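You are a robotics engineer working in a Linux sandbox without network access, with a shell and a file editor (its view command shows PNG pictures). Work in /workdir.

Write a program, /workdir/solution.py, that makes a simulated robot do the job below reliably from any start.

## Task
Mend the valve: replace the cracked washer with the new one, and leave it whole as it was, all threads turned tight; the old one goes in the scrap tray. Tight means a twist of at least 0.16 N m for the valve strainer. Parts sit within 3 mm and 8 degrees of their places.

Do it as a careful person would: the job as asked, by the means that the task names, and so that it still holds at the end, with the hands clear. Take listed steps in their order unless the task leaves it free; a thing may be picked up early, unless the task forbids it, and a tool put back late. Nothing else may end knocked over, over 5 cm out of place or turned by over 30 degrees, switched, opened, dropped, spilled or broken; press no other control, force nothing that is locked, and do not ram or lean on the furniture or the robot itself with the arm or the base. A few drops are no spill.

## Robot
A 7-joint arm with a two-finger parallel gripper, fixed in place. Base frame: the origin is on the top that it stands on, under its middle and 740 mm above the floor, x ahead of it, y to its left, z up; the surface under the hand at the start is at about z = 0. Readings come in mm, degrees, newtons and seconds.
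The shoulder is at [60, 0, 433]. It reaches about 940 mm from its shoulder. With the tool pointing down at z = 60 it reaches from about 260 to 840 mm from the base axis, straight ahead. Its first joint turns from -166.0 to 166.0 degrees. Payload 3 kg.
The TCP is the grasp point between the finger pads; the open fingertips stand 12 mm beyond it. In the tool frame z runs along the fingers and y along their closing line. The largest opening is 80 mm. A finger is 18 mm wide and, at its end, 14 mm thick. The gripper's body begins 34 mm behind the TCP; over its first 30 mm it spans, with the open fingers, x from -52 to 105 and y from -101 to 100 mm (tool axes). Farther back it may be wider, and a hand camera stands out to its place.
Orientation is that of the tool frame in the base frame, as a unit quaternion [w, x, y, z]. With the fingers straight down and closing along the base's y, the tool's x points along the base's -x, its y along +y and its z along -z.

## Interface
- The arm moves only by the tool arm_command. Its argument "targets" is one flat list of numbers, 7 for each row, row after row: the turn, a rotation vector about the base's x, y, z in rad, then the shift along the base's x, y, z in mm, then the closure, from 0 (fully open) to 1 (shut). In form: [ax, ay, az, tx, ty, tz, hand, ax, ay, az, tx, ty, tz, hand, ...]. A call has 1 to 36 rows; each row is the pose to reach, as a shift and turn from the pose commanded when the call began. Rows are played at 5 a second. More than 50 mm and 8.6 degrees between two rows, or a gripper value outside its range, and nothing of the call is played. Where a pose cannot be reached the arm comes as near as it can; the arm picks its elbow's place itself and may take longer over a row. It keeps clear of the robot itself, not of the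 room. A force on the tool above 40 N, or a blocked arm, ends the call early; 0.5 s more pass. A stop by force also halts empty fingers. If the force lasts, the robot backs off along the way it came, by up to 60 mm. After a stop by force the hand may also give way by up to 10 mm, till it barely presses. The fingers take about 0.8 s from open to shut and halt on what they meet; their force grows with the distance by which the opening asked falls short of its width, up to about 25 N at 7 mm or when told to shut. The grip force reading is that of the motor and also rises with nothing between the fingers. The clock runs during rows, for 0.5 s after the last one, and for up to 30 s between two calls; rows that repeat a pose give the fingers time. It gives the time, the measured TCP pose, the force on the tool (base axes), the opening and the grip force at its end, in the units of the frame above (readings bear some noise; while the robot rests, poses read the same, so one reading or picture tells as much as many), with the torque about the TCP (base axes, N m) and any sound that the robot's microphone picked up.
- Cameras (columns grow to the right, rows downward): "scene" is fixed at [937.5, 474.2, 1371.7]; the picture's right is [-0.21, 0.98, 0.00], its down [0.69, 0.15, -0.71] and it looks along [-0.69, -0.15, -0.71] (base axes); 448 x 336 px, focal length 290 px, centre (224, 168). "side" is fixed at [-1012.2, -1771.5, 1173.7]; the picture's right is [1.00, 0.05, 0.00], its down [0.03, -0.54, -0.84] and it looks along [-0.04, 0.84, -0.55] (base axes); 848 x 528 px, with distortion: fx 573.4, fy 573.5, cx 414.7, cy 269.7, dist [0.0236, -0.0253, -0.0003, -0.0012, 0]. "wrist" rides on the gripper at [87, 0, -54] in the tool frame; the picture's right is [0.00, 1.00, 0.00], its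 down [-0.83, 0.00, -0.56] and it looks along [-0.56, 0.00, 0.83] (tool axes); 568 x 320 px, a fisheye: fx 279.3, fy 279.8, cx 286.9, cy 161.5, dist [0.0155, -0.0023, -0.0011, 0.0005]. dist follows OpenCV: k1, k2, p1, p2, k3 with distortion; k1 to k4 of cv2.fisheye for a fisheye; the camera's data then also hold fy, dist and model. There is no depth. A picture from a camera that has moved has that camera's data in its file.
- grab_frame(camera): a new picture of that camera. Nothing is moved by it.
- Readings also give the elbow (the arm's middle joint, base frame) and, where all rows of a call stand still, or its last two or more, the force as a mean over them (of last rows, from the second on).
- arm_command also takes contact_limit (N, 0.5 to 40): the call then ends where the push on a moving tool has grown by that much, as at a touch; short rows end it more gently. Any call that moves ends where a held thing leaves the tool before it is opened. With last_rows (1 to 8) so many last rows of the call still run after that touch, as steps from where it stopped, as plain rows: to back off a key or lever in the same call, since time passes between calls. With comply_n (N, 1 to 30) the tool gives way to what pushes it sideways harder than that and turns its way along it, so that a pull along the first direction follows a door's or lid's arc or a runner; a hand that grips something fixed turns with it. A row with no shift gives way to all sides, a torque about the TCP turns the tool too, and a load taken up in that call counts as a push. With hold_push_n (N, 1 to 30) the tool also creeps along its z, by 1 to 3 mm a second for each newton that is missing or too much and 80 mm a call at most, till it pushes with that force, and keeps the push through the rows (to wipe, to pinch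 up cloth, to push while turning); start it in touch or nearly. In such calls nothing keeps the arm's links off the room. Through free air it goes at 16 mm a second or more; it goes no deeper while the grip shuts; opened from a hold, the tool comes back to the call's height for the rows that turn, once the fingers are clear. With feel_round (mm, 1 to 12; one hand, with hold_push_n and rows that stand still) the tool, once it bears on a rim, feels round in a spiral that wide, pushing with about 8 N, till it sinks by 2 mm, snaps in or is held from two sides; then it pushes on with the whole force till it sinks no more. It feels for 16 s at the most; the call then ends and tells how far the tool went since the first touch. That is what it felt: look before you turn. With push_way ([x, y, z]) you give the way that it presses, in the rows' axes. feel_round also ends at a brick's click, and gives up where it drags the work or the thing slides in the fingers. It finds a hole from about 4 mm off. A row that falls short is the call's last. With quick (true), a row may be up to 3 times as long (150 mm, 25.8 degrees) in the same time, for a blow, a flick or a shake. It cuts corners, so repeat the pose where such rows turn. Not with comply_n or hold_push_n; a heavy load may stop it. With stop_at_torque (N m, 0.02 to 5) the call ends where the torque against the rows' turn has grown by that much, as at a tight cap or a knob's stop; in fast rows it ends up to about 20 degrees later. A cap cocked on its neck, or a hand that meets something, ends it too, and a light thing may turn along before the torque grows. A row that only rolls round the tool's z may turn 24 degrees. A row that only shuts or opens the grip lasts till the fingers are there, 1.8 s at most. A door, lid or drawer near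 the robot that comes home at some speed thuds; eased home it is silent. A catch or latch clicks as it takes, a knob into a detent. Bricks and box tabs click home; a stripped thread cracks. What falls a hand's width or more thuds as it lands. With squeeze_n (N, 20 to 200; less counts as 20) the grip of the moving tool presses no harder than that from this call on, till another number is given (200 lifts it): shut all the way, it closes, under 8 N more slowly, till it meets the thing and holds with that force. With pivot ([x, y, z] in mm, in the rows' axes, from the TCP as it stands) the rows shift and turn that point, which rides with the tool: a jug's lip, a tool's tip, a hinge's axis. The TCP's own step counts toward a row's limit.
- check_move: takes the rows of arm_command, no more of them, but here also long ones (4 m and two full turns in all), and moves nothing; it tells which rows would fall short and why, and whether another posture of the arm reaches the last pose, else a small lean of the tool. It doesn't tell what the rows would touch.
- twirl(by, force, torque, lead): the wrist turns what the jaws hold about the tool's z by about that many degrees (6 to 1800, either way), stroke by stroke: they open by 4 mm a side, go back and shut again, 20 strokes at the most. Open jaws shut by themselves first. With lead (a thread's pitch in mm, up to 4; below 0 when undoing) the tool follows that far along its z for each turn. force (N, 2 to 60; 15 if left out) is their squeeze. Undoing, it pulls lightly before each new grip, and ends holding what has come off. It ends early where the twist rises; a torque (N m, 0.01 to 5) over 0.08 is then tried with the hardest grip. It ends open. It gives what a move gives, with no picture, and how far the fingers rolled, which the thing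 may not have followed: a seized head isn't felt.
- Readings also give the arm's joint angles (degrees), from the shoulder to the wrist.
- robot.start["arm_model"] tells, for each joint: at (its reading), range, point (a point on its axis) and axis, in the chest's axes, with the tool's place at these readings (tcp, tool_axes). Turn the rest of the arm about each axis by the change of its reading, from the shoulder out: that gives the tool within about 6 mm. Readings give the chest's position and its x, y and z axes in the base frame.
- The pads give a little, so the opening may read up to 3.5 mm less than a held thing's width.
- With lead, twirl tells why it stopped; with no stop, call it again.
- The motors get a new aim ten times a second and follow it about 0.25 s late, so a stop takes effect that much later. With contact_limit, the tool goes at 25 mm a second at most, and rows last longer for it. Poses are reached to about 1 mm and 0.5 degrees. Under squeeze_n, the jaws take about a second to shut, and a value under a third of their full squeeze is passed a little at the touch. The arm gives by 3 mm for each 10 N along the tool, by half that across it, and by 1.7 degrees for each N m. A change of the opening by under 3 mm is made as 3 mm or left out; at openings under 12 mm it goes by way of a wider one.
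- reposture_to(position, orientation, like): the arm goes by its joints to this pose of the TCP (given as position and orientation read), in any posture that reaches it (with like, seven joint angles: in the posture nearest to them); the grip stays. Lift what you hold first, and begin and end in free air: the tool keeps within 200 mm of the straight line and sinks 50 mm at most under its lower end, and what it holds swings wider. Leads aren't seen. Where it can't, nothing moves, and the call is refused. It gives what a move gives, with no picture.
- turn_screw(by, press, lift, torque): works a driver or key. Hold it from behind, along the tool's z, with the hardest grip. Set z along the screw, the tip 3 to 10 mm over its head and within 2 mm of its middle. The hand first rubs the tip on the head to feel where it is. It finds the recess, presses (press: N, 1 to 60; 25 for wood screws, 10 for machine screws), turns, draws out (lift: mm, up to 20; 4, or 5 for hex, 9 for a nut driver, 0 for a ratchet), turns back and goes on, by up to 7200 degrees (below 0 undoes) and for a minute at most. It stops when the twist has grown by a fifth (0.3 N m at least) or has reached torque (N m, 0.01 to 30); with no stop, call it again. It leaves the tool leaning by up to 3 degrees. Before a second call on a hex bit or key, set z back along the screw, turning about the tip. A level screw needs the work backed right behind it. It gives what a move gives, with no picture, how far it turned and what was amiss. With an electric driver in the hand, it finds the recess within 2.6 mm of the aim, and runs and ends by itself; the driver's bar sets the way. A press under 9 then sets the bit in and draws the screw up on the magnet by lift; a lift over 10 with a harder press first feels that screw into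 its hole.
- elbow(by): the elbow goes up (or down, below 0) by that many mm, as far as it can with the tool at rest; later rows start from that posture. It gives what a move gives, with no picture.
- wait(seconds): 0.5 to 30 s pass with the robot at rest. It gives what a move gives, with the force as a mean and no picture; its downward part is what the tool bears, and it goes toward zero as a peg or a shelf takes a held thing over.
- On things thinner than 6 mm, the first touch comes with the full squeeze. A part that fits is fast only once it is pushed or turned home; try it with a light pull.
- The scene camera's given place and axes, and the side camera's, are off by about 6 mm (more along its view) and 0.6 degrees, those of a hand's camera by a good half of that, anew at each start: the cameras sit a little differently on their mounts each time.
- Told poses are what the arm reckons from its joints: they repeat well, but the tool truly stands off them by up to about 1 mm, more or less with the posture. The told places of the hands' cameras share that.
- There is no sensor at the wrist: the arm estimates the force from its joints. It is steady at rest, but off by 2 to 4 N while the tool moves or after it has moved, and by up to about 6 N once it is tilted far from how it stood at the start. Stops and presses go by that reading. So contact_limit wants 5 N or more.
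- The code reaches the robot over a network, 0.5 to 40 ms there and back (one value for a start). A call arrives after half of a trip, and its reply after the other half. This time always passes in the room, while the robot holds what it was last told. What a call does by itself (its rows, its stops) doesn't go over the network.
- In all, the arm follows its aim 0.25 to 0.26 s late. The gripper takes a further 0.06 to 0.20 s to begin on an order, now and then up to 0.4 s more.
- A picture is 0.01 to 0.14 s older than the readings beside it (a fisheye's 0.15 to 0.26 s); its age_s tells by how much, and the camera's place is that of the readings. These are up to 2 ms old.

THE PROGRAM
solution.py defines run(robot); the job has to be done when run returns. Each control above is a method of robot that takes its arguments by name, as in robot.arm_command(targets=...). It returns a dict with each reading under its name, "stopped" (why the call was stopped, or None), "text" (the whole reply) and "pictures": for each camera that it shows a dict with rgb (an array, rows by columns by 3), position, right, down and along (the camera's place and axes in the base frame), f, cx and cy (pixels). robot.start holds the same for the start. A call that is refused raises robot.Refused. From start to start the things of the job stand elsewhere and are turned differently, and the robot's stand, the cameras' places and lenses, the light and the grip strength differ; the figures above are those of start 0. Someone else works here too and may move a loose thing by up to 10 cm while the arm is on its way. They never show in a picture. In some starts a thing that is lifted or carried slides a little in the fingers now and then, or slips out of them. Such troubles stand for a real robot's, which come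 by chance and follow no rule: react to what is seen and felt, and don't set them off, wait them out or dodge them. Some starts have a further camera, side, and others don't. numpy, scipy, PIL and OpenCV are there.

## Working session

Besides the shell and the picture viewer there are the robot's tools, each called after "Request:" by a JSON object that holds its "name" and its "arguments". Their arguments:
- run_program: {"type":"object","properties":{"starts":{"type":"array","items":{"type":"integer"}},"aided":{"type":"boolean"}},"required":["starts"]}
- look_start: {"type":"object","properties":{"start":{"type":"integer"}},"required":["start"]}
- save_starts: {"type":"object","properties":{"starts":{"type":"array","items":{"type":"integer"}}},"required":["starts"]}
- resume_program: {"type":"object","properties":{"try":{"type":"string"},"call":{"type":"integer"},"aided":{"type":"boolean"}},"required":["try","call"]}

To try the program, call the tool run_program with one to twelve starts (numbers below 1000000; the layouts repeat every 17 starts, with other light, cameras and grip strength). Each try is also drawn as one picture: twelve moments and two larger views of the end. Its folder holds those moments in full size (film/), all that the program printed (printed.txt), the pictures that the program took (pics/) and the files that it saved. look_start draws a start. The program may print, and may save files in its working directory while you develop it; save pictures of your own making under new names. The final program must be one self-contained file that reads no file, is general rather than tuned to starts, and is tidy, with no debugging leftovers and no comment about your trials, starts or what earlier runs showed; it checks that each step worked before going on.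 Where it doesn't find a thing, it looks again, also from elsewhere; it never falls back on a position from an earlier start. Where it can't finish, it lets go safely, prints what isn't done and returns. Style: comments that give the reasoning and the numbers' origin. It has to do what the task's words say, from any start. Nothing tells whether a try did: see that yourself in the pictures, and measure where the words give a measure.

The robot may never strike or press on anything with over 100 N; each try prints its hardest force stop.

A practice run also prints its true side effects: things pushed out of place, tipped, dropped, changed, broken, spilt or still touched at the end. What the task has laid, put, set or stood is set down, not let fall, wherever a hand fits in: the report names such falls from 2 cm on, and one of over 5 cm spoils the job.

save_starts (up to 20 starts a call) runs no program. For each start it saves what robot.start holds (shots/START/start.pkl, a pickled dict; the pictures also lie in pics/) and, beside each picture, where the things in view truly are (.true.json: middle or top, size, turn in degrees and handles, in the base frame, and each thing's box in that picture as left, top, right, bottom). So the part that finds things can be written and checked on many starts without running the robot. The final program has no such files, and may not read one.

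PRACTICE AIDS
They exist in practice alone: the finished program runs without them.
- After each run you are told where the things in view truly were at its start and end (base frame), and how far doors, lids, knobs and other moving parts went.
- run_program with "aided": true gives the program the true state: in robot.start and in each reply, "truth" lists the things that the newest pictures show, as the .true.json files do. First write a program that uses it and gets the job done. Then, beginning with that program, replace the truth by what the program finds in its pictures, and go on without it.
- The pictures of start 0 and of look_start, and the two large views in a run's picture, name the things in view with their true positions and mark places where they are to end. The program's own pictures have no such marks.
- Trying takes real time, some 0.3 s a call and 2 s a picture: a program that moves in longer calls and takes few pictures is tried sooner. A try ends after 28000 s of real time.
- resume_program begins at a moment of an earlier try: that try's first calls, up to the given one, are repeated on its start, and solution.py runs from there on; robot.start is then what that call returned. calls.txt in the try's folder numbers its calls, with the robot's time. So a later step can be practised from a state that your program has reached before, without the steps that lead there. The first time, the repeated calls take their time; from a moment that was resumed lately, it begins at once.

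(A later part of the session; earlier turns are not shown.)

View /workdir/v/m.png

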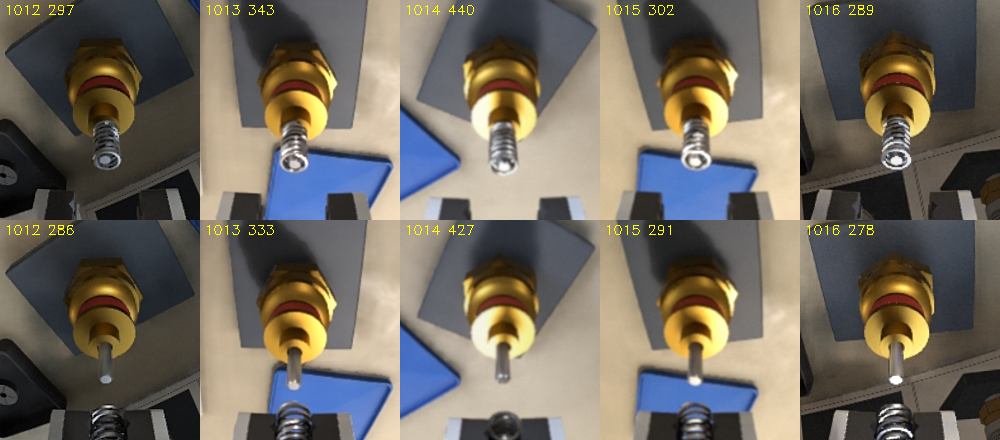

